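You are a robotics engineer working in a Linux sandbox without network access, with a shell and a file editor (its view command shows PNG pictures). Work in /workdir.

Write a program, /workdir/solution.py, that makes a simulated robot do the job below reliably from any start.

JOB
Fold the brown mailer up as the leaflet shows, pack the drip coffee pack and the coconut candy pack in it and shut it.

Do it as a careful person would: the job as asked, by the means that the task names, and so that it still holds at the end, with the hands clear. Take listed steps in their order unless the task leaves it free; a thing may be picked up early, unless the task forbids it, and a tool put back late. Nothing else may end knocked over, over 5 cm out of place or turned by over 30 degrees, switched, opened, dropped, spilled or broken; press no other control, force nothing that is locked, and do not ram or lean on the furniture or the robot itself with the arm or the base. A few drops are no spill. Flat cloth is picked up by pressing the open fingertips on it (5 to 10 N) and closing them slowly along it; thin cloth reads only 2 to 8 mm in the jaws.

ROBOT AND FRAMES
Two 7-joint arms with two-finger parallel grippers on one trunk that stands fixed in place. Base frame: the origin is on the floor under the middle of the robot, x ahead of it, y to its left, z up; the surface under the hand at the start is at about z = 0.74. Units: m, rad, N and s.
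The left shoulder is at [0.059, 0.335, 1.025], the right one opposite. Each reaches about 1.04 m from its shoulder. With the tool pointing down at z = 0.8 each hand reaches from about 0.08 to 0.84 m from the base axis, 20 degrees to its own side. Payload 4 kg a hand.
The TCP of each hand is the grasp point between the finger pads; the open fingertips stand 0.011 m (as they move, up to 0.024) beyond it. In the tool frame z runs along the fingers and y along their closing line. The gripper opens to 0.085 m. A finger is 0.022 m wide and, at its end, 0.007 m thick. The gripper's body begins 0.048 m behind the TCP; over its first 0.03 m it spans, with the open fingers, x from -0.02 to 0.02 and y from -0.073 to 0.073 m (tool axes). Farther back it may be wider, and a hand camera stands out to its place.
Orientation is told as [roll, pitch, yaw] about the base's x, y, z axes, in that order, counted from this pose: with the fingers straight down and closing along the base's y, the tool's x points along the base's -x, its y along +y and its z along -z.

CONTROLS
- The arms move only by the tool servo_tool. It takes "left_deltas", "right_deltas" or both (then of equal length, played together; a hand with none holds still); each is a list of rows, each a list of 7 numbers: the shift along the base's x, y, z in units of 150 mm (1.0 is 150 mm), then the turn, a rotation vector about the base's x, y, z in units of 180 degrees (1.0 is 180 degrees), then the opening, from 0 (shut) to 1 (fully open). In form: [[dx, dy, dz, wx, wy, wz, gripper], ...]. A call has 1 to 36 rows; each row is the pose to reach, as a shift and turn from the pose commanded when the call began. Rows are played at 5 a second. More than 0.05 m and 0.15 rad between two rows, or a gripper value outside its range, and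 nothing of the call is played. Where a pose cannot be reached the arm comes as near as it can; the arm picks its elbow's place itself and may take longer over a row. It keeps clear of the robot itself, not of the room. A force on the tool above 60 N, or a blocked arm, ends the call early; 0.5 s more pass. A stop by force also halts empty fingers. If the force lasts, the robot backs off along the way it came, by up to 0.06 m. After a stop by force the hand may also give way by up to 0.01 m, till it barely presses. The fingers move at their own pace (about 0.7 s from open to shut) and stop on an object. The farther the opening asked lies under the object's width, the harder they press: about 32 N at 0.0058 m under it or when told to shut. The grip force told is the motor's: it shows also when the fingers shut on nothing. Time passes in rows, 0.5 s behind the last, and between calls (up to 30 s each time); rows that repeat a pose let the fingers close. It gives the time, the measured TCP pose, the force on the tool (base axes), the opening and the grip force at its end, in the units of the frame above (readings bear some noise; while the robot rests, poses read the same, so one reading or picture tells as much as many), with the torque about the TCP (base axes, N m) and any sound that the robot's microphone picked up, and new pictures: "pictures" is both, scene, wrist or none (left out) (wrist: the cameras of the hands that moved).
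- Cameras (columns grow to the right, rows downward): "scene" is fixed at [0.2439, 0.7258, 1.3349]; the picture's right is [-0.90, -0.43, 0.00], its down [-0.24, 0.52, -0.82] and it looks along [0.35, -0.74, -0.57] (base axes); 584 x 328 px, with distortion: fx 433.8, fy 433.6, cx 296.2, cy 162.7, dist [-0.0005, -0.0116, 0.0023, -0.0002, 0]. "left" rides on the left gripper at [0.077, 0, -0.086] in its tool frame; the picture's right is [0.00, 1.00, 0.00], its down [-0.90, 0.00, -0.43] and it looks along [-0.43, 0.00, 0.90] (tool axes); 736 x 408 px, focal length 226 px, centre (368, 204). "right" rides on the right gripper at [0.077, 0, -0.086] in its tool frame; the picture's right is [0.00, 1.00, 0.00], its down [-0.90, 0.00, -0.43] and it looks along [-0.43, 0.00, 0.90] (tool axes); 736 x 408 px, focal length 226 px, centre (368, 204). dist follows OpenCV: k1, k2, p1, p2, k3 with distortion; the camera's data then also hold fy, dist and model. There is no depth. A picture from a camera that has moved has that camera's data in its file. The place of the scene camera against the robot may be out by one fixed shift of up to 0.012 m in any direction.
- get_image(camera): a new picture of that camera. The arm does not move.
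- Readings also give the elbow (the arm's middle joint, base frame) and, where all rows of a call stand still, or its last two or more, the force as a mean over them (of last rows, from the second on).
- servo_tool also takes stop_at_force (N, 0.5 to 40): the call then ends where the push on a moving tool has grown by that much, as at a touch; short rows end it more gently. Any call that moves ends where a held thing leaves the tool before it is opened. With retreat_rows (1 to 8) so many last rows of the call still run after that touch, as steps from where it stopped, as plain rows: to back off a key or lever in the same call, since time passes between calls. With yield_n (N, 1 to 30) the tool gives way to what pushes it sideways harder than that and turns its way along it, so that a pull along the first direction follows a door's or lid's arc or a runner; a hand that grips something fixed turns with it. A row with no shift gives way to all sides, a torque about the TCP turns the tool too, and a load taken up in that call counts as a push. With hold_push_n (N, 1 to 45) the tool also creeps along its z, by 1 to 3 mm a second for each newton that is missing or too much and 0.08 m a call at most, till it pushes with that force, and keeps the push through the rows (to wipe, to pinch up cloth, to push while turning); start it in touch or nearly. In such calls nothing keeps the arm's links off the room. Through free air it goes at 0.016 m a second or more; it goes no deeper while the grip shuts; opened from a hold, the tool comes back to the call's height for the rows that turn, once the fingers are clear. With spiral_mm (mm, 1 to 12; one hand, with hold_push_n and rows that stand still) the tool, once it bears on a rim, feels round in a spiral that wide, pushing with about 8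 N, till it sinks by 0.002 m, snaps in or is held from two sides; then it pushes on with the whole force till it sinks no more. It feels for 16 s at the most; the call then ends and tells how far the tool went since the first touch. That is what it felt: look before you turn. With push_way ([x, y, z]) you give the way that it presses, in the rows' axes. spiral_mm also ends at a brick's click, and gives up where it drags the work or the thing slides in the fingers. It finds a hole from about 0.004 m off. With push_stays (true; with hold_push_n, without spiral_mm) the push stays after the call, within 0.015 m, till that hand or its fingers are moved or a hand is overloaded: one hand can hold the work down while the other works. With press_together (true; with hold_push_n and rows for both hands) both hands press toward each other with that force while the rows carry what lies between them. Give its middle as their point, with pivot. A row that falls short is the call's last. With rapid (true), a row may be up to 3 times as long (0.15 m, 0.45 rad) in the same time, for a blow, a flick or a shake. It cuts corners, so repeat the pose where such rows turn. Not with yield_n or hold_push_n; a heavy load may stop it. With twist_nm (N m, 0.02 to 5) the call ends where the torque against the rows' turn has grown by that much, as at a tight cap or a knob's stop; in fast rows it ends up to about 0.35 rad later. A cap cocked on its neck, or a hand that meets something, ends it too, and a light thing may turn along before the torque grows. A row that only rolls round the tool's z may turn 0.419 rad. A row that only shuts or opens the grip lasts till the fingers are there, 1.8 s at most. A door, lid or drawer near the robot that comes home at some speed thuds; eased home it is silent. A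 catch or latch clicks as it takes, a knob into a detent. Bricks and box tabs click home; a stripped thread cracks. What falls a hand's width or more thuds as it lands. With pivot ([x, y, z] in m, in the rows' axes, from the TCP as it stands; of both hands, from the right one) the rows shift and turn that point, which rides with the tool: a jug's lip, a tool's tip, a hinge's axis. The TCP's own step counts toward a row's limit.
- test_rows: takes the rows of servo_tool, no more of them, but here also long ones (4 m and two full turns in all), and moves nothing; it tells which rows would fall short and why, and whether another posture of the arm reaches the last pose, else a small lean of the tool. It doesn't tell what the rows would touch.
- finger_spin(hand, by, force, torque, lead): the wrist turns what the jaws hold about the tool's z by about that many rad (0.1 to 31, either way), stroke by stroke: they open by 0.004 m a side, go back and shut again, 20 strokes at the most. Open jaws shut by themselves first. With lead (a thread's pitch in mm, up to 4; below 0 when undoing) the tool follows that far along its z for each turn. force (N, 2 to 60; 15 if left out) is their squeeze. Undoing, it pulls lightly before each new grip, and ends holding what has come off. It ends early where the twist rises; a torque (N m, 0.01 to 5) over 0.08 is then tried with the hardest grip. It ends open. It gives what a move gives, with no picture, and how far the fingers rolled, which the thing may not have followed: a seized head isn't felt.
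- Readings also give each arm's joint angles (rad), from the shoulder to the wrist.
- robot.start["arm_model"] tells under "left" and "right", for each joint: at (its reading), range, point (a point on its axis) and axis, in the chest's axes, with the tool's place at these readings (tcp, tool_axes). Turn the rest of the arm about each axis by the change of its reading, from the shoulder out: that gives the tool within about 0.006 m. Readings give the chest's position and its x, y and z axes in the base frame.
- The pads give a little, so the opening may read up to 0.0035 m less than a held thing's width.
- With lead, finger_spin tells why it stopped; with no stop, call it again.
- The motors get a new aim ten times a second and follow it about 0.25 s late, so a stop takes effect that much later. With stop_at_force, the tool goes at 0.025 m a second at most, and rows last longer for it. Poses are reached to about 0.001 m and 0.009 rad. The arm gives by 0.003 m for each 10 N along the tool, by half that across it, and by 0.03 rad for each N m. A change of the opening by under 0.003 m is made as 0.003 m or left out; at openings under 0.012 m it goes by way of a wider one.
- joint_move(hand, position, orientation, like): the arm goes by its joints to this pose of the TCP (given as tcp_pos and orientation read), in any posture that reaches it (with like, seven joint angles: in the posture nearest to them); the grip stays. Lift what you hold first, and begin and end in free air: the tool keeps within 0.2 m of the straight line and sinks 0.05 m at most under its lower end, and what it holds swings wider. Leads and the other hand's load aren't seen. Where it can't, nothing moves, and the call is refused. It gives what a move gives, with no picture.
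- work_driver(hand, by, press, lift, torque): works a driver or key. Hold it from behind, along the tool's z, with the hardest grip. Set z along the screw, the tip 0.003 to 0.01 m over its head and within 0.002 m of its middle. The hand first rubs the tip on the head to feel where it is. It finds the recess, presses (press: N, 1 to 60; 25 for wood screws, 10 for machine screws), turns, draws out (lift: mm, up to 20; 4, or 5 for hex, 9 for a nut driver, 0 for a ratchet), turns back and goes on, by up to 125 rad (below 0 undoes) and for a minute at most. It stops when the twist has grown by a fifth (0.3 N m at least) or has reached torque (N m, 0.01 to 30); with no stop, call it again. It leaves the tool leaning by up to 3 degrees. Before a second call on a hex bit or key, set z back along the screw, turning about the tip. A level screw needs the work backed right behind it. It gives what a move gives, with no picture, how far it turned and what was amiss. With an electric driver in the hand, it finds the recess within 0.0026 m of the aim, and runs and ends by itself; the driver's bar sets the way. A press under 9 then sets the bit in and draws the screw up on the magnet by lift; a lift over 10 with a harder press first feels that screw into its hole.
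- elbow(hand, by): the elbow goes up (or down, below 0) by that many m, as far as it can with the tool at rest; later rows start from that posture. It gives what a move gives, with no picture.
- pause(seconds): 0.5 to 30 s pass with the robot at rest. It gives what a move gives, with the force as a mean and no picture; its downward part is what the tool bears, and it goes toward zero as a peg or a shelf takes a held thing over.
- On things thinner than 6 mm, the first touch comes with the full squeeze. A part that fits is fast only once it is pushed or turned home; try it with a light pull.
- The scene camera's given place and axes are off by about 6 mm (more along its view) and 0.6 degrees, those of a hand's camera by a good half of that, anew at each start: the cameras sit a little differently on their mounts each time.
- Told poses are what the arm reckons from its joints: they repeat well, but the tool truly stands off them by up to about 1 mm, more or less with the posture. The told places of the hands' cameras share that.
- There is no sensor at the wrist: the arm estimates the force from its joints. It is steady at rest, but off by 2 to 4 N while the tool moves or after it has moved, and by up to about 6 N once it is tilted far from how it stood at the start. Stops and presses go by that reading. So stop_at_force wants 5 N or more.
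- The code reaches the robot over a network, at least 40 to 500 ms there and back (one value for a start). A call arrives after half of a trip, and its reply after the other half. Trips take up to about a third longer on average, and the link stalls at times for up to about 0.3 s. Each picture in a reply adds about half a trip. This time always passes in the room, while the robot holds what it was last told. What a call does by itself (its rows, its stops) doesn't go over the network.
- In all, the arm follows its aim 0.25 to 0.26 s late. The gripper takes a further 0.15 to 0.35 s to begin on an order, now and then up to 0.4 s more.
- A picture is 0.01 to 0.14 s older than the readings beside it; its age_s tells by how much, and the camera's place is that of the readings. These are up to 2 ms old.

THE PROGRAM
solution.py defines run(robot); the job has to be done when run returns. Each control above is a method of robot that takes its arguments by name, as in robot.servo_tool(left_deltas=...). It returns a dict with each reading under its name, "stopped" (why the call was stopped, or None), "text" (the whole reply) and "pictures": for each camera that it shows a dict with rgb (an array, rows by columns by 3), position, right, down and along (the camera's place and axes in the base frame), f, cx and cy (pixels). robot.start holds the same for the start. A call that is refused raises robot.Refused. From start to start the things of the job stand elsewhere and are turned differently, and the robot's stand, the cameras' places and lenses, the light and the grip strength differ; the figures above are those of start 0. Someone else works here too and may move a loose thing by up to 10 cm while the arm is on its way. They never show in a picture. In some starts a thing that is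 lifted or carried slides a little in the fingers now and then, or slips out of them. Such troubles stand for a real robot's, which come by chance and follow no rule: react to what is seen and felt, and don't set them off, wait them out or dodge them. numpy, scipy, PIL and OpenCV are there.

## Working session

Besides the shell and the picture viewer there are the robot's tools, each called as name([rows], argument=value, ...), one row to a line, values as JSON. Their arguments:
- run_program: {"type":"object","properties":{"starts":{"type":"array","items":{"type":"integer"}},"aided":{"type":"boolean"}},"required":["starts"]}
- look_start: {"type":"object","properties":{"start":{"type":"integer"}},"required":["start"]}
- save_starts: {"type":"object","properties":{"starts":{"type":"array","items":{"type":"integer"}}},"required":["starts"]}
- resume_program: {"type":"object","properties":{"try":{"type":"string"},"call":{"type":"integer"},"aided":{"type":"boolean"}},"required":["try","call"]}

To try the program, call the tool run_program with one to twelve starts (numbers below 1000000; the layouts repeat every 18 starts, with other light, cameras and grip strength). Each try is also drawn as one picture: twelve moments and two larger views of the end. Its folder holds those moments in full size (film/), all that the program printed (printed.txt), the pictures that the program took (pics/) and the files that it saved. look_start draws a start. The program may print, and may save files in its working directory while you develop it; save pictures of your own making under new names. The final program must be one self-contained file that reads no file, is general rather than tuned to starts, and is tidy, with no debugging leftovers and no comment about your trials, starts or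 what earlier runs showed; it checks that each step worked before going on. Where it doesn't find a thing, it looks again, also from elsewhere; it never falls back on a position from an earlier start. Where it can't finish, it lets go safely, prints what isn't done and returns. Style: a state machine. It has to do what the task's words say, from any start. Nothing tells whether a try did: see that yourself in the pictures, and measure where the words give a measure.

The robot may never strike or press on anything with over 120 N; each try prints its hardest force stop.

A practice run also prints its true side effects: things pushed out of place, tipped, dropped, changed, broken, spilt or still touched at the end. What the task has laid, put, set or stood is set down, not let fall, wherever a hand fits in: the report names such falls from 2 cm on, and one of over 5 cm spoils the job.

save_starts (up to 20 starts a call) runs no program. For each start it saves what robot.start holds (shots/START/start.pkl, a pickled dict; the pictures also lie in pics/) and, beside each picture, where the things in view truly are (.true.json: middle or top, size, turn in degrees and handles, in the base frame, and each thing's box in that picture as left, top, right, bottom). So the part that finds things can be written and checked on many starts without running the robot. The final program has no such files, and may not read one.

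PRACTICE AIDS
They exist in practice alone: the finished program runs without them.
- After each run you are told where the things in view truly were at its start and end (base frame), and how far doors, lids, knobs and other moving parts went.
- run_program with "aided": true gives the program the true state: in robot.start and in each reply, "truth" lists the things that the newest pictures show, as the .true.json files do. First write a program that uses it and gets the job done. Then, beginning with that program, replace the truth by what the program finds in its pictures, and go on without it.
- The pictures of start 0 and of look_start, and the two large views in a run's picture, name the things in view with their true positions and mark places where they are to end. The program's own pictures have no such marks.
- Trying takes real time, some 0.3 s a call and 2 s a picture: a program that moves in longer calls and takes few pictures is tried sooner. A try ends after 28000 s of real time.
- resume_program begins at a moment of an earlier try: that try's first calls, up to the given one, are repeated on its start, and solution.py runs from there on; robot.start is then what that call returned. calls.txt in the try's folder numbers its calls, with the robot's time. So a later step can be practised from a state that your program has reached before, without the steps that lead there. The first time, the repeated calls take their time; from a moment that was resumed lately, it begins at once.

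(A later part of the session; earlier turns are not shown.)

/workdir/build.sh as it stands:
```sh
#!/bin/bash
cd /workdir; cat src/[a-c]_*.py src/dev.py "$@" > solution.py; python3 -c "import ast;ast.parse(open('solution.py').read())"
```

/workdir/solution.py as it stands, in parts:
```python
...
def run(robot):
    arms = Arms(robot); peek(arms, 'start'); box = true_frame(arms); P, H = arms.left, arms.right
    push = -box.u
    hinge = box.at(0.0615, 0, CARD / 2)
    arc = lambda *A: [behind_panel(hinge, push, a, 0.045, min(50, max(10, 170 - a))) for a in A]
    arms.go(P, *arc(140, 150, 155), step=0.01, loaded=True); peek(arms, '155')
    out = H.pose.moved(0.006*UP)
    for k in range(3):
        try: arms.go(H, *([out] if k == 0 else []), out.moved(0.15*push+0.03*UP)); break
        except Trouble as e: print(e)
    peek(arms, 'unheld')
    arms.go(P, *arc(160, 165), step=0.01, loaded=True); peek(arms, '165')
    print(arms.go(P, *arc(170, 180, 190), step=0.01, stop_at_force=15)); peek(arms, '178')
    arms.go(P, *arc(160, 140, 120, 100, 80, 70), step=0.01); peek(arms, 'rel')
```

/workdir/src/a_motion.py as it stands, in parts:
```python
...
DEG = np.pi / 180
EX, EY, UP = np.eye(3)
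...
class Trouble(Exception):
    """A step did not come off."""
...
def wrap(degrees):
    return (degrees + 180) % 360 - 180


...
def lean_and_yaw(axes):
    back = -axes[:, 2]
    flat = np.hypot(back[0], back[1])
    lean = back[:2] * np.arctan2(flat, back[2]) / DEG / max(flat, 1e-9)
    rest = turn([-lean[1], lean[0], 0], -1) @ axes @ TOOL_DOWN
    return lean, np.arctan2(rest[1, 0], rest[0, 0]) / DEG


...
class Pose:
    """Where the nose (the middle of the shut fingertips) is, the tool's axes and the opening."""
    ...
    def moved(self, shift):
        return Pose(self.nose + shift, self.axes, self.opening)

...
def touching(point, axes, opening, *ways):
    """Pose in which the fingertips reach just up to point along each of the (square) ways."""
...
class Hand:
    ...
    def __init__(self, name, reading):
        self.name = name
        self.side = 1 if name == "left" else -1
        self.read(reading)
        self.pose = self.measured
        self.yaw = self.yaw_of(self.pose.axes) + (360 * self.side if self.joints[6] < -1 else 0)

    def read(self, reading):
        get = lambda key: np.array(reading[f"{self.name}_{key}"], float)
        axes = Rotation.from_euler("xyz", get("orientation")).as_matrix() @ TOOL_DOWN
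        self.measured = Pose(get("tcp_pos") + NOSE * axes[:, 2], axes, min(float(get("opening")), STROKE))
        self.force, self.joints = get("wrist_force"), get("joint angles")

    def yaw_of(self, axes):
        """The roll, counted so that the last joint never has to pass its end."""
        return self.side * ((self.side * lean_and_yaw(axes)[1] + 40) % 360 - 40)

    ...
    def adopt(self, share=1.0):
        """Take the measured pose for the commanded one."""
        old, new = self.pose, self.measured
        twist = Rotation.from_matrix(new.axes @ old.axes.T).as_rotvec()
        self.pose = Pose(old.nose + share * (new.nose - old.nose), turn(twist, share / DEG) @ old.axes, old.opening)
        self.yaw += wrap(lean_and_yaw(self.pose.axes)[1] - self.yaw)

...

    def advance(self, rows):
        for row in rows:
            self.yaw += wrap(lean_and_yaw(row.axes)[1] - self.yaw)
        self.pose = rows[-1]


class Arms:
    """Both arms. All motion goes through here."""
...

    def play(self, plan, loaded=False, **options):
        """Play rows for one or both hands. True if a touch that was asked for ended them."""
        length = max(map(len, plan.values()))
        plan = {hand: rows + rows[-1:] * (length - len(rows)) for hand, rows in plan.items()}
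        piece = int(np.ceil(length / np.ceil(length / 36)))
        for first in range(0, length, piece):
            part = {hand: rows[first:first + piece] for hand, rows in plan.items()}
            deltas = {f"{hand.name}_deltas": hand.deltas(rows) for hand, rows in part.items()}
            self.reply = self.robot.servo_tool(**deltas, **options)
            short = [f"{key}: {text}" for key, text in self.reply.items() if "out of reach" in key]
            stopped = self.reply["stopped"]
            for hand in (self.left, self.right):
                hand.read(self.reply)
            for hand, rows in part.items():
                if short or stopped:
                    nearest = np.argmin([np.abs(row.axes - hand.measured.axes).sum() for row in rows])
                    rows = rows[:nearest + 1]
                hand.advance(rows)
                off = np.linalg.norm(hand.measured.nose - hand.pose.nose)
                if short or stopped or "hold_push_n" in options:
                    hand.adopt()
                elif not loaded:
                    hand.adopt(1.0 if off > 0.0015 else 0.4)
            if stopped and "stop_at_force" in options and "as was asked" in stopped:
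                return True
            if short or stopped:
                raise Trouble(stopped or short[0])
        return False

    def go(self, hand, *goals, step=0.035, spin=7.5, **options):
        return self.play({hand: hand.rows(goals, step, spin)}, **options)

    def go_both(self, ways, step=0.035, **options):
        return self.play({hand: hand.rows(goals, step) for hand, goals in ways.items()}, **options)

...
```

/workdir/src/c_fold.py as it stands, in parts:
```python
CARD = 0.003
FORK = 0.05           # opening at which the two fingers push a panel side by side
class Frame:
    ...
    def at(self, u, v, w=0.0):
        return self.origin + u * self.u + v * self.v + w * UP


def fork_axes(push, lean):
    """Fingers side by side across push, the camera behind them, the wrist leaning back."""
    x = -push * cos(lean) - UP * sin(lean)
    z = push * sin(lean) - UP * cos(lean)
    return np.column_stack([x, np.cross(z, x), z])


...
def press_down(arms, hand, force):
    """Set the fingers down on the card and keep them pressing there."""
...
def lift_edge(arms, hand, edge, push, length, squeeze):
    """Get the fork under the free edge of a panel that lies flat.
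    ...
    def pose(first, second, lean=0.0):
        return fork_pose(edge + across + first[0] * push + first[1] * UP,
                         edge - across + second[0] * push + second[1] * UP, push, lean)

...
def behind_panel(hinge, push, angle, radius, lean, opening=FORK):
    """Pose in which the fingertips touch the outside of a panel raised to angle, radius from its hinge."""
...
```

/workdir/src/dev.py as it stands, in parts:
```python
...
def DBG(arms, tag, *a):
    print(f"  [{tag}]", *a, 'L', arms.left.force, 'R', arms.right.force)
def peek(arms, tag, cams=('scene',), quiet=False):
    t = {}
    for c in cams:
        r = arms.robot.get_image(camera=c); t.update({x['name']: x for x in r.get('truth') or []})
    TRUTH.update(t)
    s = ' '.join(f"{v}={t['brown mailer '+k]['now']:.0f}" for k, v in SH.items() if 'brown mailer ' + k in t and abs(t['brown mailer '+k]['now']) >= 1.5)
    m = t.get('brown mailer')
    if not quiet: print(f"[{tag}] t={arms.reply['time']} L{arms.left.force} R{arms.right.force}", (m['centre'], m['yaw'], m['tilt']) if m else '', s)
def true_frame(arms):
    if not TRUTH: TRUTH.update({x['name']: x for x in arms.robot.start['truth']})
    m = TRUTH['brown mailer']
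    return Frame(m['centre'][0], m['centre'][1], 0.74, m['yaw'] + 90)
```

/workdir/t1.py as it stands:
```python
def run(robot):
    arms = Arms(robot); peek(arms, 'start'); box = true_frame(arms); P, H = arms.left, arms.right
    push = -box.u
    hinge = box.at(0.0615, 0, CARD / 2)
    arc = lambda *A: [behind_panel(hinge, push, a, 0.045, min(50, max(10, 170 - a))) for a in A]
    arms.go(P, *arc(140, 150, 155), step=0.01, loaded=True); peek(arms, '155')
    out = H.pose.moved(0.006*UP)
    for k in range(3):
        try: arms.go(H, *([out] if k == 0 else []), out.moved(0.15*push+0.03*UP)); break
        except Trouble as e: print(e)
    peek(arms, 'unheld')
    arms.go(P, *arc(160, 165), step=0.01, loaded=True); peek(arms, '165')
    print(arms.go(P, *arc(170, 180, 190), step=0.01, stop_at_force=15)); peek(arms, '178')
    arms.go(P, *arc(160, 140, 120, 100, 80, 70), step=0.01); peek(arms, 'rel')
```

resume_program(try="015_start14", call=19, aided=true)

```text
start 14: the program crashed; ended at 58 s after 3 calls; force stops 0; side effects: gift box is still touched; gift box back is still touched; gift box flap is still touched; picture: runs/016_start14/film.png
truly, at the start (base frame, m): brown mailer middle [0.57, 0.0, 0.741], turned -5.0 degrees; drip coffee pack middle [0.733, 0.417, 0.749], turned 97.0 degrees; brown mailer inside top [0.571, 0.004, 0.743], turned -5.0 degrees; coconut candy pack middle [0.597, -0.249, 0.749], turned -33.0 degrees; brown mailer tuck flap middle [0.595, 0.271, 0.741], turned to -0.0 degrees (shut 90.0, open 0.0); brown mailer left lid wing middle [0.477, 0.195, 0.741], turned to 0.0 degrees (shut 90.0, open 0.0); brown mailer lid middle [0.587, 0.183, 0.741], turned to -0.0 degrees (shut 90.0, open 0.0); brown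 mailer right lid wing middle [0.697, 0.174, 0.741], turned to 0.0 degrees (shut 90.0, open 0.0); brown mailer back wall middle [0.579, 0.093, 0.741], turned to -0.0 degrees (shut 90.0, open 0.0); brown mailer left back ear middle [0.457, 0.102, 0.741], turned to 0.0 degrees (shut 90.0, open 0.0); brown mailer left front ear middle [0.44, -0.08, 0.741], turned to -0.0 degrees (shut 90.0, open 0.0); brown mailer front wall middle [0.562, -0.093, 0.741], turned to 0.0 degrees (shut 90.0, open 0.0); brown mailer right back ear middle [0.701, 0.08, 0.741], turned to 0.0 degrees (shut 90.0, open 0.0); brown mailer left outer wall middle [0.441, 0.012, 0.741], turned to -0.0 degrees (shut 90.0, open 0.0); brown mailer left wall top middle [0.406, 0.015, 0.741], turned to 0.0 degrees (shut 90.0, open 0.0); brown mailer left inner wall middle [0.372, 0.018, 0.741], turned to 0.0 degrees (shut 90.0, open 0.0)
truly, at the end (base frame, m): brown mailer middle [0.572, -0.004, 0.741], turned -6.0 degrees; drip coffee pack middle [0.733, 0.417, 0.749], turned 97.0 degrees; brown mailer inside top [0.573, 0.0, 0.743], turned -6.0 degrees; coconut candy pack middle [0.597, -0.249, 0.749], turned -33.0 degrees; brown mailer back wall middle [0.576, 0.035, 0.764], turned to 134.6 degrees (shut 90.0, open 0.0); brown mailer front wall middle [0.563, -0.096, 0.742], turned to 0.2 degrees (shut 90.0, open 0.0); brown mailer lid middle [0.57, -0.028, 0.83], turned to -0.8 degrees (shut 90.0, open 0.0); brown mailer left back ear middle [0.455, 0.048, 0.763], turned to -1.4 degrees (shut 90.0, open 0.0); brown mailer right back ear middle [0.698, 0.024, 0.763], turned to -1.4 degrees (shut 90.0, open 0.0); brown mailer right lid wing middle [0.68, -0.04, 0.83], turned to -0.0 degrees (shut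 90.0, open 0.0); brown mailer left lid wing middle [0.46, -0.018, 0.83], turned to -0.0 degrees (shut 90.0, open 0.0); brown mailer right front ear middle [0.685, -0.107, 0.742], turned to 0.0 degrees (shut 90.0, open 0.0); brown mailer left front ear middle [0.442, -0.083, 0.742], turned to 0.0 degrees (shut 90.0, open 0.0); brown mailer right outer wall middle [0.702, -0.017, 0.742], turned to 0.0 degrees (shut 90.0, open 0.0); brown mailer left outer wall middle [0.443, 0.009, 0.742], turned to 0.0 degrees (shut 90.0, open 0.0); brown mailer tuck flap middle [0.564, -0.089, 0.893], turned to 0.3 degrees (shut 90.0, open 0.0)
truly, parts that move: brown mailer tuck flap turns from 90 (shut) to 0 (open) degrees: -0 at the start, -0 to 3.7 on the way, 0.3 at the end; brown mailer left lid wing turns from 90 (shut) to 0 (open) degrees: 0 at the start, 0 to 0 on the way, -0 at the end; brown mailer lid turns from 90 (shut) to 0 (open) degrees: -0 at the start, -0.8 to 55 on the way, -0.8 at the end; brown mailer right lid wing turns from 90 (shut) to 0 (open) degrees: 0 at the start, 0 to 0 on the way, -0 at the end; brown mailer back wall turns from 90 (shut) to 0 (open) degrees: -0 at the start, -0 to 134.6 on the way, 134.6 at the end; brown mailer left back ear turns from 90 (shut) to 0 (open) degrees: 0 at the start, -1.4 to 0 on the way, -1.4 at the end; brown mailer left front ear turns from 90 (shut) to 0 (open) degrees: -0 at the start, -0 to -0 on the way, 0 at the end; brown mailer front wall turns from 90 (shut) to 0 (open) degrees: 0 at the start, 0 to 0.2 on the way, 0.2 at the end
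[start] t=44.8 L[0.8 4.9 4.1] R[-2.3 -4.5 24.8] ([0.572, -0.004, 0.741], -6.0, 0) B=122 lid=18
Traceback (most recent call last):
  File "solution.py", line 322, in run
    arms.go(P, *arc(140, 150, 155), step=0.01, loaded=True); peek(arms, '155')
    ~~~~~~~^^^^^^^^^^^^^^^^^^^^^^^^^^^^^^^^^^^^^^^^^^^^^^^^
  File "solution.py", line 196, in go
    return self.play({hand: hand.rows(goals, step, spin)}, **options)
           ~~~~~~~~~^^^^^^^^^^^^^^^^^^^^^^^^^^^^^^^^^^^^^^^^^^^^^^^^^
  File "solution.py", line 192, in play
    raise Trouble(stopped or short[0])
<run_path>.Trouble: left hand out of reach, approached as far as the arm can: row 19 (row 19: joint 7 at its end (1 is at the shoulder); short by 0.0 m and 0.122 rad)
```

```bash
cd /workdir && python3 - <<'EOF'
s=open('src/a_motion.py').read()
s=s.replace("""        self.yaw = self.yaw_of(self.pose.axes) + (360 * self.side if self.joints[6] < -1 else 0)
""","""        rough = self.side * (2.6 - self.joints[6]) / DEG
        self.yaw = rough + wrap(lean_and_yaw(self.pose.axes)[1] - rough)
""")
open('src/a_motion.py','w').write(s)
EOF
./build.sh t1.py
```

```text
(no output)
```

resume_program(try="015_start14", call=19, aided=true)

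```text
start 14: the program ran to its end; ended at 62 s after 12 calls; force stops 0; side effects: none; picture: runs/017_start14/film.png
truly, at the start (base frame, m): brown mailer middle [0.57, 0.0, 0.741], turned -5.0 degrees; drip coffee pack middle [0.733, 0.417, 0.749], turned 97.0 degrees; brown mailer inside top [0.571, 0.004, 0.743], turned -5.0 degrees; coconut candy pack middle [0.597, -0.249, 0.749], turned -33.0 degrees; brown mailer tuck flap middle [0.595, 0.271, 0.741], turned to -0.0 degrees (shut 90.0, open 0.0); brown mailer left lid wing middle [0.477, 0.195, 0.741], turned to 0.0 degrees (shut 90.0, open 0.0); brown mailer lid middle [0.587, 0.183, 0.741], turned to -0.0 degrees (shut 90.0, open 0.0); brown mailer right lid wing middle [0.697, 0.174, 0.741], turned to 0.0 degrees (shut 90.0, open 0.0); brown mailer back wall middle [0.579, 0.093, 0.741], turned to -0.0 degrees (shut 90.0, open 0.0); brown mailer left back ear middle [0.457, 0.102, 0.741], turned to 0.0 degrees (shut 90.0, open 0.0); brown mailer left front ear middle [0.44, -0.08, 0.741], turned to -0.0 degrees (shut 90.0, open 0.0); brown mailer front wall middle [0.562, -0.093, 0.741], turned to 0.0 degrees (shut 90.0, open 0.0); brown mailer right back ear middle [0.701, 0.08, 0.741], turned to 0.0 degrees (shut 90.0, open 0.0); brown mailer left outer wall middle [0.441, 0.012, 0.741], turned to -0.0 degrees (shut 90.0, open 0.0); brown mailer left wall top middle [0.406, 0.015, 0.741], turned to 0.0 degrees (shut 90.0, open 0.0); brown mailer left inner wall middle [0.372, 0.018, 0.741], turned to 0.0 degrees (shut 90.0, open 0.0)
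truly, at the end (base frame, m): brown mailer middle [0.572, -0.048, 0.741], turned -5.0 degrees; drip coffee pack middle [0.733, 0.417, 0.749], turned 97.0 degrees; brown mailer inside top [0.573, -0.044, 0.743], turned -5.0 degrees; coconut candy pack middle [0.597, -0.249, 0.749], turned -33.0 degrees; brown mailer front wall middle [0.564, -0.14, 0.742], turned to 0.2 degrees (shut 90.0, open 0.0); brown mailer back wall middle [0.578, 0.018, 0.773], turned to 81.4 degrees (shut 90.0, open 0.0); brown mailer lid middle [0.579, 0.026, 0.864], turned to 5.6 degrees (shut 90.0, open 0.0); brown mailer left back ear middle [0.457, 0.033, 0.771], turned to -8.8 degrees (shut 90.0, open 0.0); brown mailer left front ear middle [0.442, -0.128, 0.742], turned to 0.0 degrees (shut 90.0, open 0.0); brown mailer right back ear middle [0.7, 0.011, 0.771], turned to -8.8 degrees (shut 90.0, open 0.0); brown mailer left lid wing middle [0.469, 0.036, 0.865], turned to -0.0 degrees (shut 90.0, open 0.0); brown mailer right front ear middle [0.686, -0.15, 0.742], turned to 0.0 degrees (shut 90.0, open 0.0); brown mailer right lid wing middle [0.689, 0.016, 0.865], turned to -0.0 degrees (shut 90.0, open 0.0); brown mailer tuck flap middle [0.579, 0.03, 0.951], turned to 0.3 degrees (shut 90.0, open 0.0); brown mailer left outer wall middle [0.443, -0.036, 0.742], turned to 0.0 degrees (shut 90.0, open 0.0); brown mailer right outer wall middle [0.702, -0.06, 0.742], turned to 0.0 degrees (shut 90.0, open 0.0)
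truly, parts that move: brown mailer tuck flap turns from 90 (shut) to 0 (open) degrees: -0 at the start, -0 to 0.7 on the way, 0.3 at the end; brown mailer left lid wing turns from 90 (shut) to 0 (open) degrees: 0 at the start, 0 to 0 on the way, -0 at the end; brown mailer lid turns from 90 (shut) to 0 (open) degrees: -0 at the start, -15.5 to 17.6 on the way, 5.6 at the end; brown mailer right lid wing turns from 90 (shut) to 0 (open) degrees: 0 at the start, 0 to 0 on the way, -0 at the end; brown mailer back wall turns from 90 (shut) to 0 (open) degrees: -0 at the start, -0 to 144.6 on the way, 81.4 at the end; brown mailer left back ear turns from 90 (shut) to 0 (open) degrees: 0 at the start, -21 to 0 on the way, -8.8 at the end; brown mailer left front ear turns from 90 (shut) to 0 (open) degrees: -0 at the start, -0 to -0 on the way, 0 at the end; brown mailer front wall turns from 90 (shut) to 0 (open) degrees: 0 at the start, 0 to 0.2 on the way, 0.2 at the end
[start] t=44.8 L[0.8 4.9 4.1] R[-2.3 -4.5 24.8] ([0.572, -0.004, 0.741], -6.0, 0) B=122 lid=18
[155] t=47.3 L[-1.9 14.3 14.3] R[-2.5 -4.4 24. ] ([0.572, -0.004, 0.741], -6.0, 0) Lbe=-21 Rbe=-21 B=145 lid=-16
stopped in row 4 (left hand): the held thing left the tool; the commanded pose is now the measured one
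[unheld] t=51.5 L[0.9 0.8 2.2] R[-1.4  2.  -1.5] ([0.572, -0.019, 0.741], -6.0, 0) Lbe=-12 Rbe=-12 B=139 lid=2
[165] t=53.4 L[0.3 2.6 6.9] R[-0.5  0.6 -1.4] ([0.572, -0.026, 0.741], -6.0, 0) Lbe=-15 Rbe=-15 B=142 lid=4
True
[178] t=56.1 L[-0.9  1.   3.5] R[-1.3 -0.2 -1.2] ([0.573, -0.045, 0.741], -5.0, 0) Lbe=-14 Rbe=-14 B=141 lid=5
[rel] t=61.2 L[ 0.5 -0.3  1.4] R[-1.4 -0.1 -1.2] ([0.572, -0.048, 0.741], -5.0, 0) Lbe=-9 Rbe=-9 B=81 lid=6
```

```bash
cd /workdir
cat >> src/c_fold.py <<'EOF'
EOF
cat > t1.py <<'EOF'
def back_wall(arms, box, P, H):
    push = -box.u
    hold = touching(box.at(-0.05, 0, CARD + 0.008), fork_axes(-push, 40), 0.03, -UP)
    above = Pose(box.at(0.32, 0, 0.1), fork_axes(push, 0), FORK)
    arms.go_both({H: [Pose(hold.nose + 0.2*UP+0.1*push, fork_axes(-push, 0), .03), hold.moved(0.06 * UP), hold], P: [above.moved(0.1*UP), above]})
    press_down(arms, H, 25)
    hinge = lift_edge(arms, P, box.at(0.300, 0), push, 0.2385, 0.002); peek(arms, 'lifted')
    far = [behind_panel(hinge, push, a, r, 48) for a, r in ((12, .225), (20, .222), (30, .22), (45, .216), (60, .213), (75, .212), (90, .212), (105, .212), (120, .212))]
    arms.go(P, *far, step=0.03, loaded=True); peek(arms, 'up')
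    low = behind_panel(hinge, push, 8, .21, 48)
    arms.go(P, *far[-2:1:-1], low, step=0.04); peek(arms, 'down')
    arc = lambda *A: [behind_panel(hinge, push, a, 0.047, min(48, 175 - a)) for a in A]
    arms.go(P, *arc(35), step=0.02, loaded=True); peek(arms, 'in')
    arms.go(P, *arc(*range(45, 140, 10)), step=0.012, loaded=True); peek(arms, '135')
    print(arms.go(P, *arc(145, 155, 165, 175), step=0.004, stop_at_force=20)); peek(arms, 'max')
    arms.go(P, *arc(*range(140, 50, -15)), step=0.012); peek(arms, 'rel')
    arms.go(P, P.pose.moved(-0.06 * push), P.pose.moved(-0.10 * push + 0.1 * UP))
    arms.go(H, H.pose.moved(0.03 * UP), H.pose.moved(0.06 * UP + 0.06 * push))

def front_wall(arms, box, P, H):
    push = box.u
    x = -box.v if box.v[0] > 0 else box.v
    axes = np.column_stack([x, np.cross(-UP, x), -UP])
    hold = Pose(box.at(0.012, 0, CARD + 0.008), axes, 0)
    above = Pose(box.at(-0.15, 0, 0.06), fork_axes(push, 0), FORK)
    arms.go(P, above.moved(-0.06 * push + 0.02 * UP))
    arms.go(H, H.pose.moved(0.2 * UP), Pose(box.at(0.12, 0, 0.3), axes, 0), hold.moved(0.29 * UP - 0.01 * push), hold.moved(0.1 * UP - 0.01 * push), hold)
    press_down(arms, H, 25); peek(arms, 'held')
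    hinge = lift_edge(arms, P, box.at(-0.1245, 0), push, 0.063, 0.002); peek(arms, 'lifted')
    arc = lambda *A: [behind_panel(hinge, push, a, 0.05, 45) for a in A]
    arms.go(P, *arc(*range(35, 140, 10)), step=0.012, loaded=True); peek(arms, '135')
    arms.go(P, *arc(*range(125, 50, -15)), step=0.012); peek(arms, 'rel')
    arms.go(P, *arc(*range(65, 140, 10)), step=0.012, loaded=True); arms.robot.pause(seconds=20); peek(arms, '135+20s')
    arms.go(P, *arc(*range(125, 50, -15)), step=0.012); peek(arms, 'rel')
    arms.go(P, *arc(*range(65, 140, 10)), step=0.012, loaded=True)
    print(arms.go(P, *arc(145, 155, 165, 175), step=0.004, stop_at_force=20)); peek(arms, 'max')
    arms.go(P, *arc(*range(140, 50, -15)), step=0.012); peek(arms, 'rel')
    arms.go(P, P.pose.moved(-0.06 * push), P.pose.moved(-0.10 * push + 0.1 * UP))
    arms.go(H, H.pose.moved(0.1 * UP - 0.01 * push), H.pose.moved(0.29 * UP - 0.01 * push)); peek(arms, 'end')

def run(robot):
    arms = Arms(robot); box = true_frame(arms)
    back_wall(arms, box, arms.left, arms.right)
    front_wall(arms, true_frame(arms), arms.right, arms.left)
EOF
./build.sh t1.py
```

```text
(no output)
```

run_program(starts=[14], aided=true)

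```text
start 14: the program crashed; ended at 57 s after 24 calls; force stops 0; side effects: none; picture: runs/018_start14/film.png
truly, at the start (base frame, m): brown mailer middle [0.57, 0.0, 0.741], turned -5.0 degrees; drip coffee pack middle [0.733, 0.417, 0.749], turned 97.0 degrees; brown mailer inside top [0.571, 0.004, 0.743], turned -5.0 degrees; coconut candy pack middle [0.597, -0.249, 0.749], turned -33.0 degrees; brown mailer tuck flap middle [0.595, 0.271, 0.741], turned to -0.0 degrees (shut 90.0, open 0.0); brown mailer left lid wing middle [0.477, 0.195, 0.741], turned to 0.0 degrees (shut 90.0, open 0.0); brown mailer lid middle [0.587, 0.183, 0.741], turned to -0.0 degrees (shut 90.0, open 0.0); brown mailer right lid wing middle [0.697, 0.174, 0.741], turned to 0.0 degrees (shut 90.0, open 0.0); brown mailer back wall middle [0.579, 0.093, 0.741], turned to -0.0 degrees (shut 90.0, open 0.0); brown mailer left back ear middle [0.457, 0.102, 0.741], turned to 0.0 degrees (shut 90.0, open 0.0); brown mailer left front ear middle [0.44, -0.08, 0.741], turned to -0.0 degrees (shut 90.0, open 0.0); brown mailer front wall middle [0.562, -0.093, 0.741], turned to 0.0 degrees (shut 90.0, open 0.0); brown mailer right back ear middle [0.701, 0.08, 0.741], turned to 0.0 degrees (shut 90.0, open 0.0); brown mailer left outer wall middle [0.441, 0.012, 0.741], turned to -0.0 degrees (shut 90.0, open 0.0); brown mailer left wall top middle [0.406, 0.015, 0.741], turned to 0.0 degrees (shut 90.0, open 0.0); brown mailer left inner wall middle [0.372, 0.018, 0.741], turned to 0.0 degrees (shut 90.0, open 0.0)
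truly, at the end (base frame, m): brown mailer middle [0.571, 0.0, 0.741], turned -5.0 degrees; drip coffee pack middle [0.733, 0.417, 0.749], turned 97.0 degrees; brown mailer inside top [0.571, 0.004, 0.743], turned -5.0 degrees; coconut candy pack middle [0.597, -0.249, 0.749], turned -33.0 degrees; brown mailer front wall middle [0.562, -0.093, 0.742], turned to 1.3 degrees (shut 90.0, open 0.0); brown mailer tuck flap middle [0.582, 0.12, 0.944], turned to -1.3 degrees (shut 90.0, open 0.0); brown mailer lid middle [0.58, 0.095, 0.86], turned to 0.1 degrees (shut 90.0, open 0.0); brown mailer left front ear middle [0.44, -0.08, 0.742], turned to 0.1 degrees (shut 90.0, open 0.0); brown mailer right front ear middle [0.684, -0.103, 0.742], turned to 0.1 degrees (shut 90.0, open 0.0); brown mailer left lid wing middle [0.47, 0.106, 0.86], turned to 0.0 degrees (shut 90.0, open 0.0); brown mailer right lid wing middle [0.69, 0.085, 0.86], turned to 0.0 degrees (shut 90.0, open 0.0); brown mailer back wall middle [0.577, 0.07, 0.772], turned to 73.7 degrees (shut 90.0, open 0.0); brown mailer left outer wall middle [0.441, 0.012, 0.742], turned to 0.3 degrees (shut 90.0, open 0.0); brown mailer right outer wall middle [0.7, -0.012, 0.742], turned to 0.2 degrees (shut 90.0, open 0.0); brown mailer left wall top middle [0.406, 0.015, 0.742], turned to -0.0 degrees (shut 90.0, open 0.0); brown mailer right wall top middle [0.735, -0.016, 0.742], turned to -0.0 degrees (shut 90.0, open 0.0)
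truly, parts that move: brown mailer tuck flap turns from 90 (shut) to 0 (open) degrees: -0 at the start, -1.4 to 2.3 on the way, -1.3 at the end; brown mailer left lid wing turns from 90 (shut) to 0 (open) degrees: 0 at the start, 0 to 0 on the way, 0 at the end; brown mailer lid turns from 90 (shut) to 0 (open) degrees: -0 at the start, -2.9 to 9.5 on the way, 0.1 at the end; brown mailer right lid wing turns from 90 (shut) to 0 (open) degrees: 0 at the start, 0 to 0 on the way, 0 at the end; brown mailer back wall turns from 90 (shut) to 0 (open) degrees: -0 at the start, -0 to 139.5 on the way, 73.7 at the end; brown mailer left back ear turns from 90 (shut) to 0 (open) degrees: 0 at the start, -11 to 0 on the way, -5.5 at the end; brown mailer left front ear turns from 90 (shut) to 0 (open) degrees: -0 at the start, -0 to 0.1 on the way, 0.1 at the end; brown mailer front wall turns from 90 (shut) to 0 (open) degrees: 0 at the start, 0 to 4.7 on the way, 1.3 at the end
  [edge] [0.5962 0.2998 0.7398] L [0.2 1.3 0.1] R [-3.1 -3.1 25.2]
[lifted] t=28.8 L[-0.8  0.5  0.2] R[-3.3 -3.6 25.5] ([0.571, 0.0, 0.742], -5.0, 0) B=5 lid=5
[up] t=33.7 L[-0.4  0.   0.4] R[-3.1 -2.8 24.4] ([0.571, 0.0, 0.746], -5.0, 5) F=5 B=110 lid=9 T=2
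[down] t=38.2 L[0.5 0.5 1.3] R[-2.9 -2.6 24.5] ([0.571, 0.0, 0.742], -5.0, 0) B=50
[in] t=41.5 L[-0.4  1.6 -0.2] R[-2.7 -2.3 24.2] ([0.571, 0.0, 0.742], -5.0, 0) B=54
[135] t=45.2 L[0.6 4.7 2.2] R[-2.5 -1.9 23.7] ([0.571, 0.0, 0.742], -5.0, 0) B=134
True
[max] t=48.0 L[1.1 6.  3.5] R[-3.6 -3.  26.1] ([0.571, 0.0, 0.742], -5.0, 0) Lbe=-11 Rbe=-11 B=140 lid=-3
[rel] t=52.1 L[-0.9 -1.7  1.9] R[-2.8 -1.9 26. ] ([0.571, 0.0, 0.742], -5.0, 0) Lbe=-6 Rbe=-6 B=74
Traceback (most recent call last):
  File "solution.py", line 360, in run
    back_wall(arms, box, arms.left, arms.right)
    ~~~~~~~~~^^^^^^^^^^^^^^^^^^^^^^^^^^^^^^^^^^
  File "solution.py", line 335, in back_wall
    arms.go(H, H.pose.moved(0.03 * UP), H.pose.moved(0.06 * UP + 0.06 * push))
    ~~~~~~~^^^^^^^^^^^^^^^^^^^^^^^^^^^^^^^^^^^^^^^^^^^^^^^^^^^^^^^^^^^^^^^^^^^
  File "solution.py", line 197, in go
    return self.play({hand: hand.rows(goals, step, spin)}, **options)
           ~~~~~~~~~^^^^^^^^^^^^^^^^^^^^^^^^^^^^^^^^^^^^^^^^^^^^^^^^^
  File "solution.py", line 193, in play
    raise Trouble(stopped or short[0])
<run_path>.Trouble: stopped in row 3 (right hand): the held thing left the tool; the commanded pose is now the measured one
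```

```bash
cd /workdir
python3 - <<'EOF'
s=open('src/a_motion.py').read()
a=s.index("    def play(self"); b=s.index("    def go(self")
s=s[:a]+'''    def play(self, plan, loaded=False, **options):
        """Play rows for one or both hands. True if a touch that was asked for ended them."""
        length = max(map(len, plan.values()))
        plan = {hand: rows + rows[-1:] * (length - len(rows)) for hand, rows in plan.items()}
        first = 0
        while first < length:
            count = int(np.ceil((length - first) / np.ceil((length - first) / 36)))
            part = {hand: rows[first:first + count] for hand, rows in plan.items()}
            deltas = {f"{hand.name}_deltas": hand.deltas(rows) for hand, rows in part.items()}
            self.reply = self.robot.servo_tool(**deltas, **options)
            short = [f"{key}: {text}" for key, text in self.reply.items() if "out of reach" in key]
            stopped = self.reply["stopped"]
            if stopped: DBG(self, stopped)
            for hand in (self.left, self.right):
                hand.read(self.reply)
            if short or stopped:
                count = 1 + np.argmin(sum(hand.gaps(rows) for hand, rows in part.items()))
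            for hand, rows in part.items():
                hand.advance(rows[:count])
                if short or stopped or "hold_push_n" in options:
                    hand.adopt()
                elif not loaded:
                    hand.adopt(1.0 if np.linalg.norm(hand.measured.nose - hand.pose.nose) > 0.0015 else 0.4)
            first += count
            if stopped and "as was asked" in stopped:
                return True
            # Card that both fingers merely touched counts as held, so parting from it is no loss.
            if stopped and "left the tool" in stopped and not any(hand.carries for hand in plan):
                continue
            if short or stopped:
                raise Trouble(stopped or short[0])
        return False

'''+s[b:]
s=s.replace("""    def advance(self, rows):""","""    def gaps(self, rows):
        \"\"\"How far the hand truly is from each row.\"\"\"
        here = self.measured
        return np.array([np.linalg.norm(row.nose - here.nose) + 0.1 * np.linalg.norm(row.axes - here.axes)
                         for row in rows])

    def advance(self, rows):""")
s=s.replace("""        self.read(reading)
        self.pose = self.measured
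""","""        self.carries = False
        self.read(reading)
        self.pose = self.measured
""")
open('src/a_motion.py','w').write(s)
s=open('t1.py').read()
s=s.replace("""    arms = Arms(robot); box = true_frame(arms)
    back_wall(arms, box, arms.left, arms.right)
""","""    arms = Arms(robot); peek(arms, 'start'); box = true_frame(arms)
    P, H = arms.left, arms.right; push = -box.u
    hinge = box.at(0.0615, 0, CARD / 2)
    arc = lambda *A: [behind_panel(hinge, push, a, 0.047, min(48, 175 - a)) for a in A]
    for a in (145, 150, 155, 160):
        arms.go(P, *arc(a), step=0.002, loaded=True); peek(arms, f'{a}')
    arms.go(P, *arc(*range(140, 50, -15)), step=0.012); peek(arms, 'rel')
    arms.go(P, P.pose.moved(-0.06 * push), P.pose.moved(-0.10 * push + 0.1 * UP))
    arms.go(H, H.pose.moved(0.03 * UP), H.pose.moved(0.06 * UP + 0.06 * push))
""")
open('t1.py','w').write(s)
EOF
./build.sh t1.py; cat runs/018_start14/calls.txt | tr '\n' ';'
```

```text
1 5.5 s servo_tool;2 10.8 s servo_tool;3 13.7 s servo_tool;4 15.9 s servo_tool;5 17.8 s servo_tool;6 20.2 s servo_tool;7 21.3 s servo_tool;8 23.7 s servo_tool;9 28.8 s servo_tool;10 29.2 s get_image;11 33.7 s servo_tool;12 34.1 s get_image;13 38.2 s servo_tool;14 38.6 s get_image;15 41.5 s servo_tool;16 41.9 s get_image;17 45.2 s servo_tool;18 45.6 s get_image;19 48.0 s servo_tool;20 48.4 s get_image;21 52.1 s servo_tool;22 52.5 s get_image;23 55.5 s servo_tool;24 56.9 s servo_tool;
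```

resume_program(try="018_start14", call=17, aided=true)

```text
start 14: the program ran to its end; ended at 153 s after 43 calls; force stops 0; side effects: none; picture: runs/019_start14/film.png
truly, at the start (base frame, m): brown mailer middle [0.57, 0.0, 0.741], turned -5.0 degrees; drip coffee pack middle [0.733, 0.417, 0.749], turned 97.0 degrees; brown mailer inside top [0.571, 0.004, 0.743], turned -5.0 degrees; coconut candy pack middle [0.597, -0.249, 0.749], turned -33.0 degrees; brown mailer tuck flap middle [0.595, 0.271, 0.741], turned to -0.0 degrees (shut 90.0, open 0.0); brown mailer left lid wing middle [0.477, 0.195, 0.741], turned to 0.0 degrees (shut 90.0, open 0.0); brown mailer lid middle [0.587, 0.183, 0.741], turned to -0.0 degrees (shut 90.0, open 0.0); brown mailer right lid wing middle [0.697, 0.174, 0.741], turned to 0.0 degrees (shut 90.0, open 0.0); brown mailer back wall middle [0.579, 0.093, 0.741], turned to -0.0 degrees (shut 90.0, open 0.0); brown mailer left back ear middle [0.457, 0.102, 0.741], turned to 0.0 degrees (shut 90.0, open 0.0); brown mailer left front ear middle [0.44, -0.08, 0.741], turned to -0.0 degrees (shut 90.0, open 0.0); brown mailer front wall middle [0.562, -0.093, 0.741], turned to 0.0 degrees (shut 90.0, open 0.0); brown mailer right back ear middle [0.701, 0.08, 0.741], turned to 0.0 degrees (shut 90.0, open 0.0); brown mailer left outer wall middle [0.441, 0.012, 0.741], turned to -0.0 degrees (shut 90.0, open 0.0); brown mailer left wall top middle [0.406, 0.015, 0.741], turned to 0.0 degrees (shut 90.0, open 0.0); brown mailer left inner wall middle [0.372, 0.018, 0.741], turned to 0.0 degrees (shut 90.0, open 0.0)
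truly, at the end (base frame, m): brown mailer middle [0.573, 0.002, 0.741], turned -5.0 degrees; drip coffee pack middle [0.733, 0.417, 0.749], turned 97.0 degrees; brown mailer inside top [0.573, 0.006, 0.743], turned -5.0 degrees; coconut candy pack middle [0.597, -0.249, 0.749], turned -33.0 degrees; brown mailer tuck flap middle [0.581, 0.096, 0.95], turned to -1.3 degrees (shut 90.0, open 0.0); brown mailer front wall middle [0.564, -0.09, 0.742], turned to 0.6 degrees (shut 90.0, open 0.0); brown mailer lid middle [0.58, 0.082, 0.863], turned to 0.1 degrees (shut 90.0, open 0.0); brown mailer left lid wing middle [0.47, 0.092, 0.864], turned to 0.0 degrees (shut 90.0, open 0.0); brown mailer right lid wing middle [0.69, 0.072, 0.864], turned to 0.0 degrees (shut 90.0, open 0.0); brown mailer left front ear middle [0.443, -0.079, 0.742], turned to 0.1 degrees (shut 90.0, open 0.0); brown mailer right front ear middle [0.686, -0.1, 0.742], turned to 0.1 degrees (shut 90.0, open 0.0); brown mailer back wall middle [0.578, 0.068, 0.773], turned to 81.2 degrees (shut 90.0, open 0.0); brown mailer left outer wall middle [0.443, 0.013, 0.742], turned to 0.3 degrees (shut 90.0, open 0.0); brown mailer right outer wall middle [0.702, -0.009, 0.742], turned to 0.1 degrees (shut 90.0, open 0.0); brown mailer left back ear middle [0.458, 0.084, 0.77], turned to -12.2 degrees (shut 90.0, open 0.0); brown mailer left wall top middle [0.408, 0.017, 0.742], turned to 0.0 degrees (shut 90.0, open 0.0)
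truly, parts that move: brown mailer tuck flap turns from 90 (shut) to 0 (open) degrees: -0 at the start, -2.8 to 2.3 on the way, -1.3 at the end; brown mailer left lid wing turns from 90 (shut) to 0 (open) degrees: 0 at the start, 0 to 0 on the way, 0 at the end; brown mailer lid turns from 90 (shut) to 0 (open) degrees: -0 at the start, -13.5 to 9.5 on the way, 0.1 at the end; brown mailer right lid wing turns from 90 (shut) to 0 (open) degrees: 0 at the start, 0 to 0 on the way, 0 at the end; brown mailer back wall turns from 90 (shut) to 0 (open) degrees: -0 at the start, -0 to 147.6 on the way, 81.2 at the end; brown mailer left back ear turns from 90 (shut) to 0 (open) degrees: 0 at the start, -29.5 to 0 on the way, -12.2 at the end; brown mailer left front ear turns from 90 (shut) to 0 (open) degrees: -0 at the start, -0 to 0.1 on the way, 0.1 at the end; brown mailer front wall turns from 90 (shut) to 0 (open) degrees: 0 at the start, 0 to 4.7 on the way, 0.6 at the end
[start] t=45.2 L[0.6 4.7 2.2] R[-2.5 -1.9 23.7] ([0.571, 0.0, 0.742], -5.0, 0) B=134
[145] t=47.5 L[-2.   7.9  7.4] R[-3.  -3.3 25.2] ([0.571, 0.0, 0.741], -5.0, 0) Lbe=-9 Rbe=-9 B=139 lid=-3
[150] t=49.4 L[-2.   8.9  8.7] R[-2.8 -3.1 24.5] ([0.571, 0.0, 0.741], -5.0, 0) Lbe=-15 Rbe=-15 B=142 lid=-7
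[155] t=51.3 L[-3.  10.3 12.5] R[-2.5 -3.3 24.5] ([0.571, 0.0, 0.741], -5.0, 0) Lbe=-22 Rbe=-22 B=145 lid=-10 T=-2
[160] t=53.7 L[-4.8 12.  14.8] R[-1.7 -2.6 23.5] ([0.571, 0.0, 0.741], -5.0, 0) Lbe=-30 Rbe=-30 B=148 lid=-14 T=-3
  [stopped in row 6 (left hand): the held thing left the tool; the commanded pose is now the measured one] L [-4.8 12.  14.8] R [-1.7 -2.6 23.5]
[rel] t=58.7 L[-0.2 -2.6  1.3] R[-2.4 -2.5 24.5] ([0.571, 0.0, 0.742], -5.0, 0) Lbe=-12 Rbe=-12 B=85
  [stopped in row 8 (left hand): the force on the tool changed by as much as was asked; the commanded pose now lies on the row's line, as far along as the tool got] L [-0.5 -1.6 -0.4] R [-0.2  1.3  1. ]
[held] t=84.5 L[-5.8  3.4 25.2] R[-0.2  1.3  1. ] ([0.571, -0.001, 0.741], -5.0, 0) Lbe=-12 Rbe=-12 B=81
  [stopped in row 8 (right hand): the force on the tool changed by as much as was asked; the commanded pose now lies on the row's line, as far along as the tool got] L [-5.9  3.2 25.4] R [-3.4  0.5  0. ]
  [stopped in row 8 (right hand): the force on the tool changed by as much as was asked; the commanded pose now lies on the row's line, as far along as the tool got] L [-5.5  3.2 24.9] R [-3.3 -0.3  3. ]
  [edge] [ 0.5601 -0.1245  0.7392] L [-5.8  3.4 25.2] R [-2.6 -2.6  4.2]
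[lifted] t=99.0 L[-4.3  3.5 24.5] R[-1.9  1.4  0.5] ([0.573, 0.002, 0.741], -5.0, 0) Lbe=-12 Rbe=-12 B=81
[135] t=103.6 L[-4.2  3.6 23.7] R[-1.5  1.6 -1.8] ([0.573, 0.002, 0.741], -5.0, 0) Lbe=-12 Rbe=-12 B=81
[rel] t=107.1 L[-4.   3.4 23.9] R[-2.9  0.3  0. ] ([0.573, 0.002, 0.741], -5.0, 0) Lbe=-12 Rbe=-12 B=81
[135+20s] t=110.4 L[-4.   3.4 23.6] R[-0.4 -0.1 -0.1] ([0.573, 0.002, 0.741], -5.0, 0) Lbe=-12 Rbe=-12 B=81
[rel] t=134.9 L[-3.8  3.1 24. ] R[-0.5  1.5  0.6] ([0.573, 0.002, 0.741], -5.0, 0) Lbe=-12 Rbe=-12 B=81
False
[max] t=141.6 L[-3.6  3.  23.7] R[-0.3  1.4  1.9] ([0.573, 0.002, 0.741], -5.0, 0) Lbe=-12 Rbe=-12 B=81
[rel] t=145.7 L[-3.7  3.  23.7] R[-2.   2.2  0.3] ([0.573, 0.002, 0.741], -5.0, 0) Lbe=-12 Rbe=-12 B=81
[end] t=152.1 L[ 0.4 -0.8  0. ] R[-2.7  0.2  0.7] ([0.573, 0.002, 0.741], -5.0, 0) Lbe=-12 B=81
```

```bash
cd /workdir
sed -i 's/            if stopped: DBG(self, stopped)/            if stopped and "as was asked" not in stopped: DBG(self, stopped[:60])/' src/a_motion.py
cat > t1.py <<'EOF'
def back_wall(arms, box, P, H):
    push = -box.u
    hold = lambda u, w=0.008: touching(box.at(u, 0, CARD + w), fork_axes(-push, 40), 0.05, -UP)
    above = Pose(box.at(0.32, 0, 0.1), fork_axes(push, 0), FORK)
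    h = hold(-0.07)
    arms.go_both({H: [Pose(h.nose + 0.2*UP+0.1*push, fork_axes(-push, 0), .05), h.moved(0.06 * UP), h], P: [above.moved(0.1*UP), above]})
    press_down(arms, H, 25)
    hinge = lift_edge(arms, P, box.at(0.300, 0), push, 0.3615, 0.002); peek(arms, 'lifted')
    far = [behind_panel(hinge, push, a, r, 48) for a, r in ((8, .348), (15, .344), (25, .34), (35, .337), (45, .334), (55, .333), (65, .333), (75, .333), (85, .333))]
    arms.go(P, *far, step=0.035, loaded=True); peek(arms, 'up')
    arms.go(P, *far[-2:1:-1], step=0.04); peek(arms, 'down')
    arms.go(H, H.pose.moved(0.025 * UP), hold(-0.06, 0.035), step=0.006); peek(arms, 'unheld')
    arms.go(P, *far[1::-1], step=0.02); peek(arms, 'lowered')
    arms.go(H, hold(-0.035, 0.03), hold(-0.035), step=0.01)
    press_down(arms, H, 25); peek(arms, 'held')
    hinge = box.at(0.0615, 0, CARD / 2)
    far = [behind_panel(hinge, push, a, r, 48) for a, r in ((12, .225), (20, .222), (30, .22), (45, .216), (60, .213), (75, .212), (90, .212), (105, .212), (120, .212))]
    arms.go(P, *far, step=0.03, loaded=True); peek(arms, 'up')
    low = behind_panel(hinge, push, 8, .21, 48)
    arms.go(P, *far[-2:1:-1], low, step=0.04); peek(arms, 'down')
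    arc = lambda *A: [behind_panel(hinge, push, a, 0.047, min(48, 180 - a)) for a in A]
    arms.go(P, *arc(35), step=0.02, loaded=True)
    arms.go(P, *arc(*range(45, 140, 10)), step=0.012, loaded=True)
    arms.go(P, *arc(145, 155, 165), step=0.003, loaded=True); peek(arms, 'max')
    arms.go(P, *arc(*range(155, 50, -15)), step=0.012); peek(arms, 'rel')
    arms.go(P, P.pose.moved(-0.06 * push), P.pose.moved(-0.10 * push + 0.1 * UP))
    arms.go(H, H.pose.moved(0.03 * UP), H.pose.moved(0.06 * UP + 0.06 * push))

def front_wall(arms, box, P, H):
    push = box.u
    x = -box.v if box.v[0] > 0 else box.v
    axes = np.column_stack([x, np.cross(-UP, x), -UP])
    hold = Pose(box.at(0.004, 0, CARD + 0.008), axes, 0)
    hinge = box.at(-0.0615, 0, CARD / 2)
    ready = behind_panel(hinge, push, 13, 0.085, 45)
    arms.go(P, ready.moved(0.06 * UP - 0.02 * push), ready)
    arms.go(H, H.pose.moved(0.2 * UP), Pose(box.at(0.12, 0, 0.3), axes, 0), hold.moved(0.29 * UP - 0.015 * push), hold.moved(0.03 * UP - 0.015 * push), hold)
    press_down(arms, H, 25); peek(arms, 'held')
    arc = lambda *A: [behind_panel(hinge, push, a, 0.05, 45) for a in A]
    arms.go(P, *arc(22), step=0.01, loaded=True); peek(arms, 'in')
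    arms.go(P, *arc(*range(35, 140, 10)), step=0.012, loaded=True); peek(arms, '135')
    arms.go(P, *arc(*range(125, 50, -15)), step=0.012); peek(arms, 'rel')
    arms.go(P, *arc(*range(65, 140, 10)), step=0.012, loaded=True); arms.robot.pause(seconds=20); peek(arms, '135+20s')
    arms.go(P, *arc(*range(125, 50, -15)), step=0.012); peek(arms, 'rel')
    arms.go(P, *arc(*range(65, 140, 10)), step=0.012, loaded=True)
    arms.go(P, *arc(145, 155, 163), step=0.003, loaded=True); peek(arms, 'max')
    arms.go(P, *arc(*range(155, 50, -15)), step=0.012); peek(arms, 'rel')
    arms.go(P, P.pose.moved(-0.06 * push), P.pose.moved(-0.10 * push + 0.1 * UP))
    arms.go(H, H.pose.moved(0.02 * UP - 0.015 * push), H.pose.moved(0.29 * UP - 0.015 * push)); peek(arms, 'end')

def run(robot):
    arms = Arms(robot); box = true_frame(arms)
    back_wall(arms, box, arms.left, arms.right)
    front_wall(arms, true_frame(arms), arms.right, arms.left)
EOF
./build.sh t1.py
```

```text
(no output)
```

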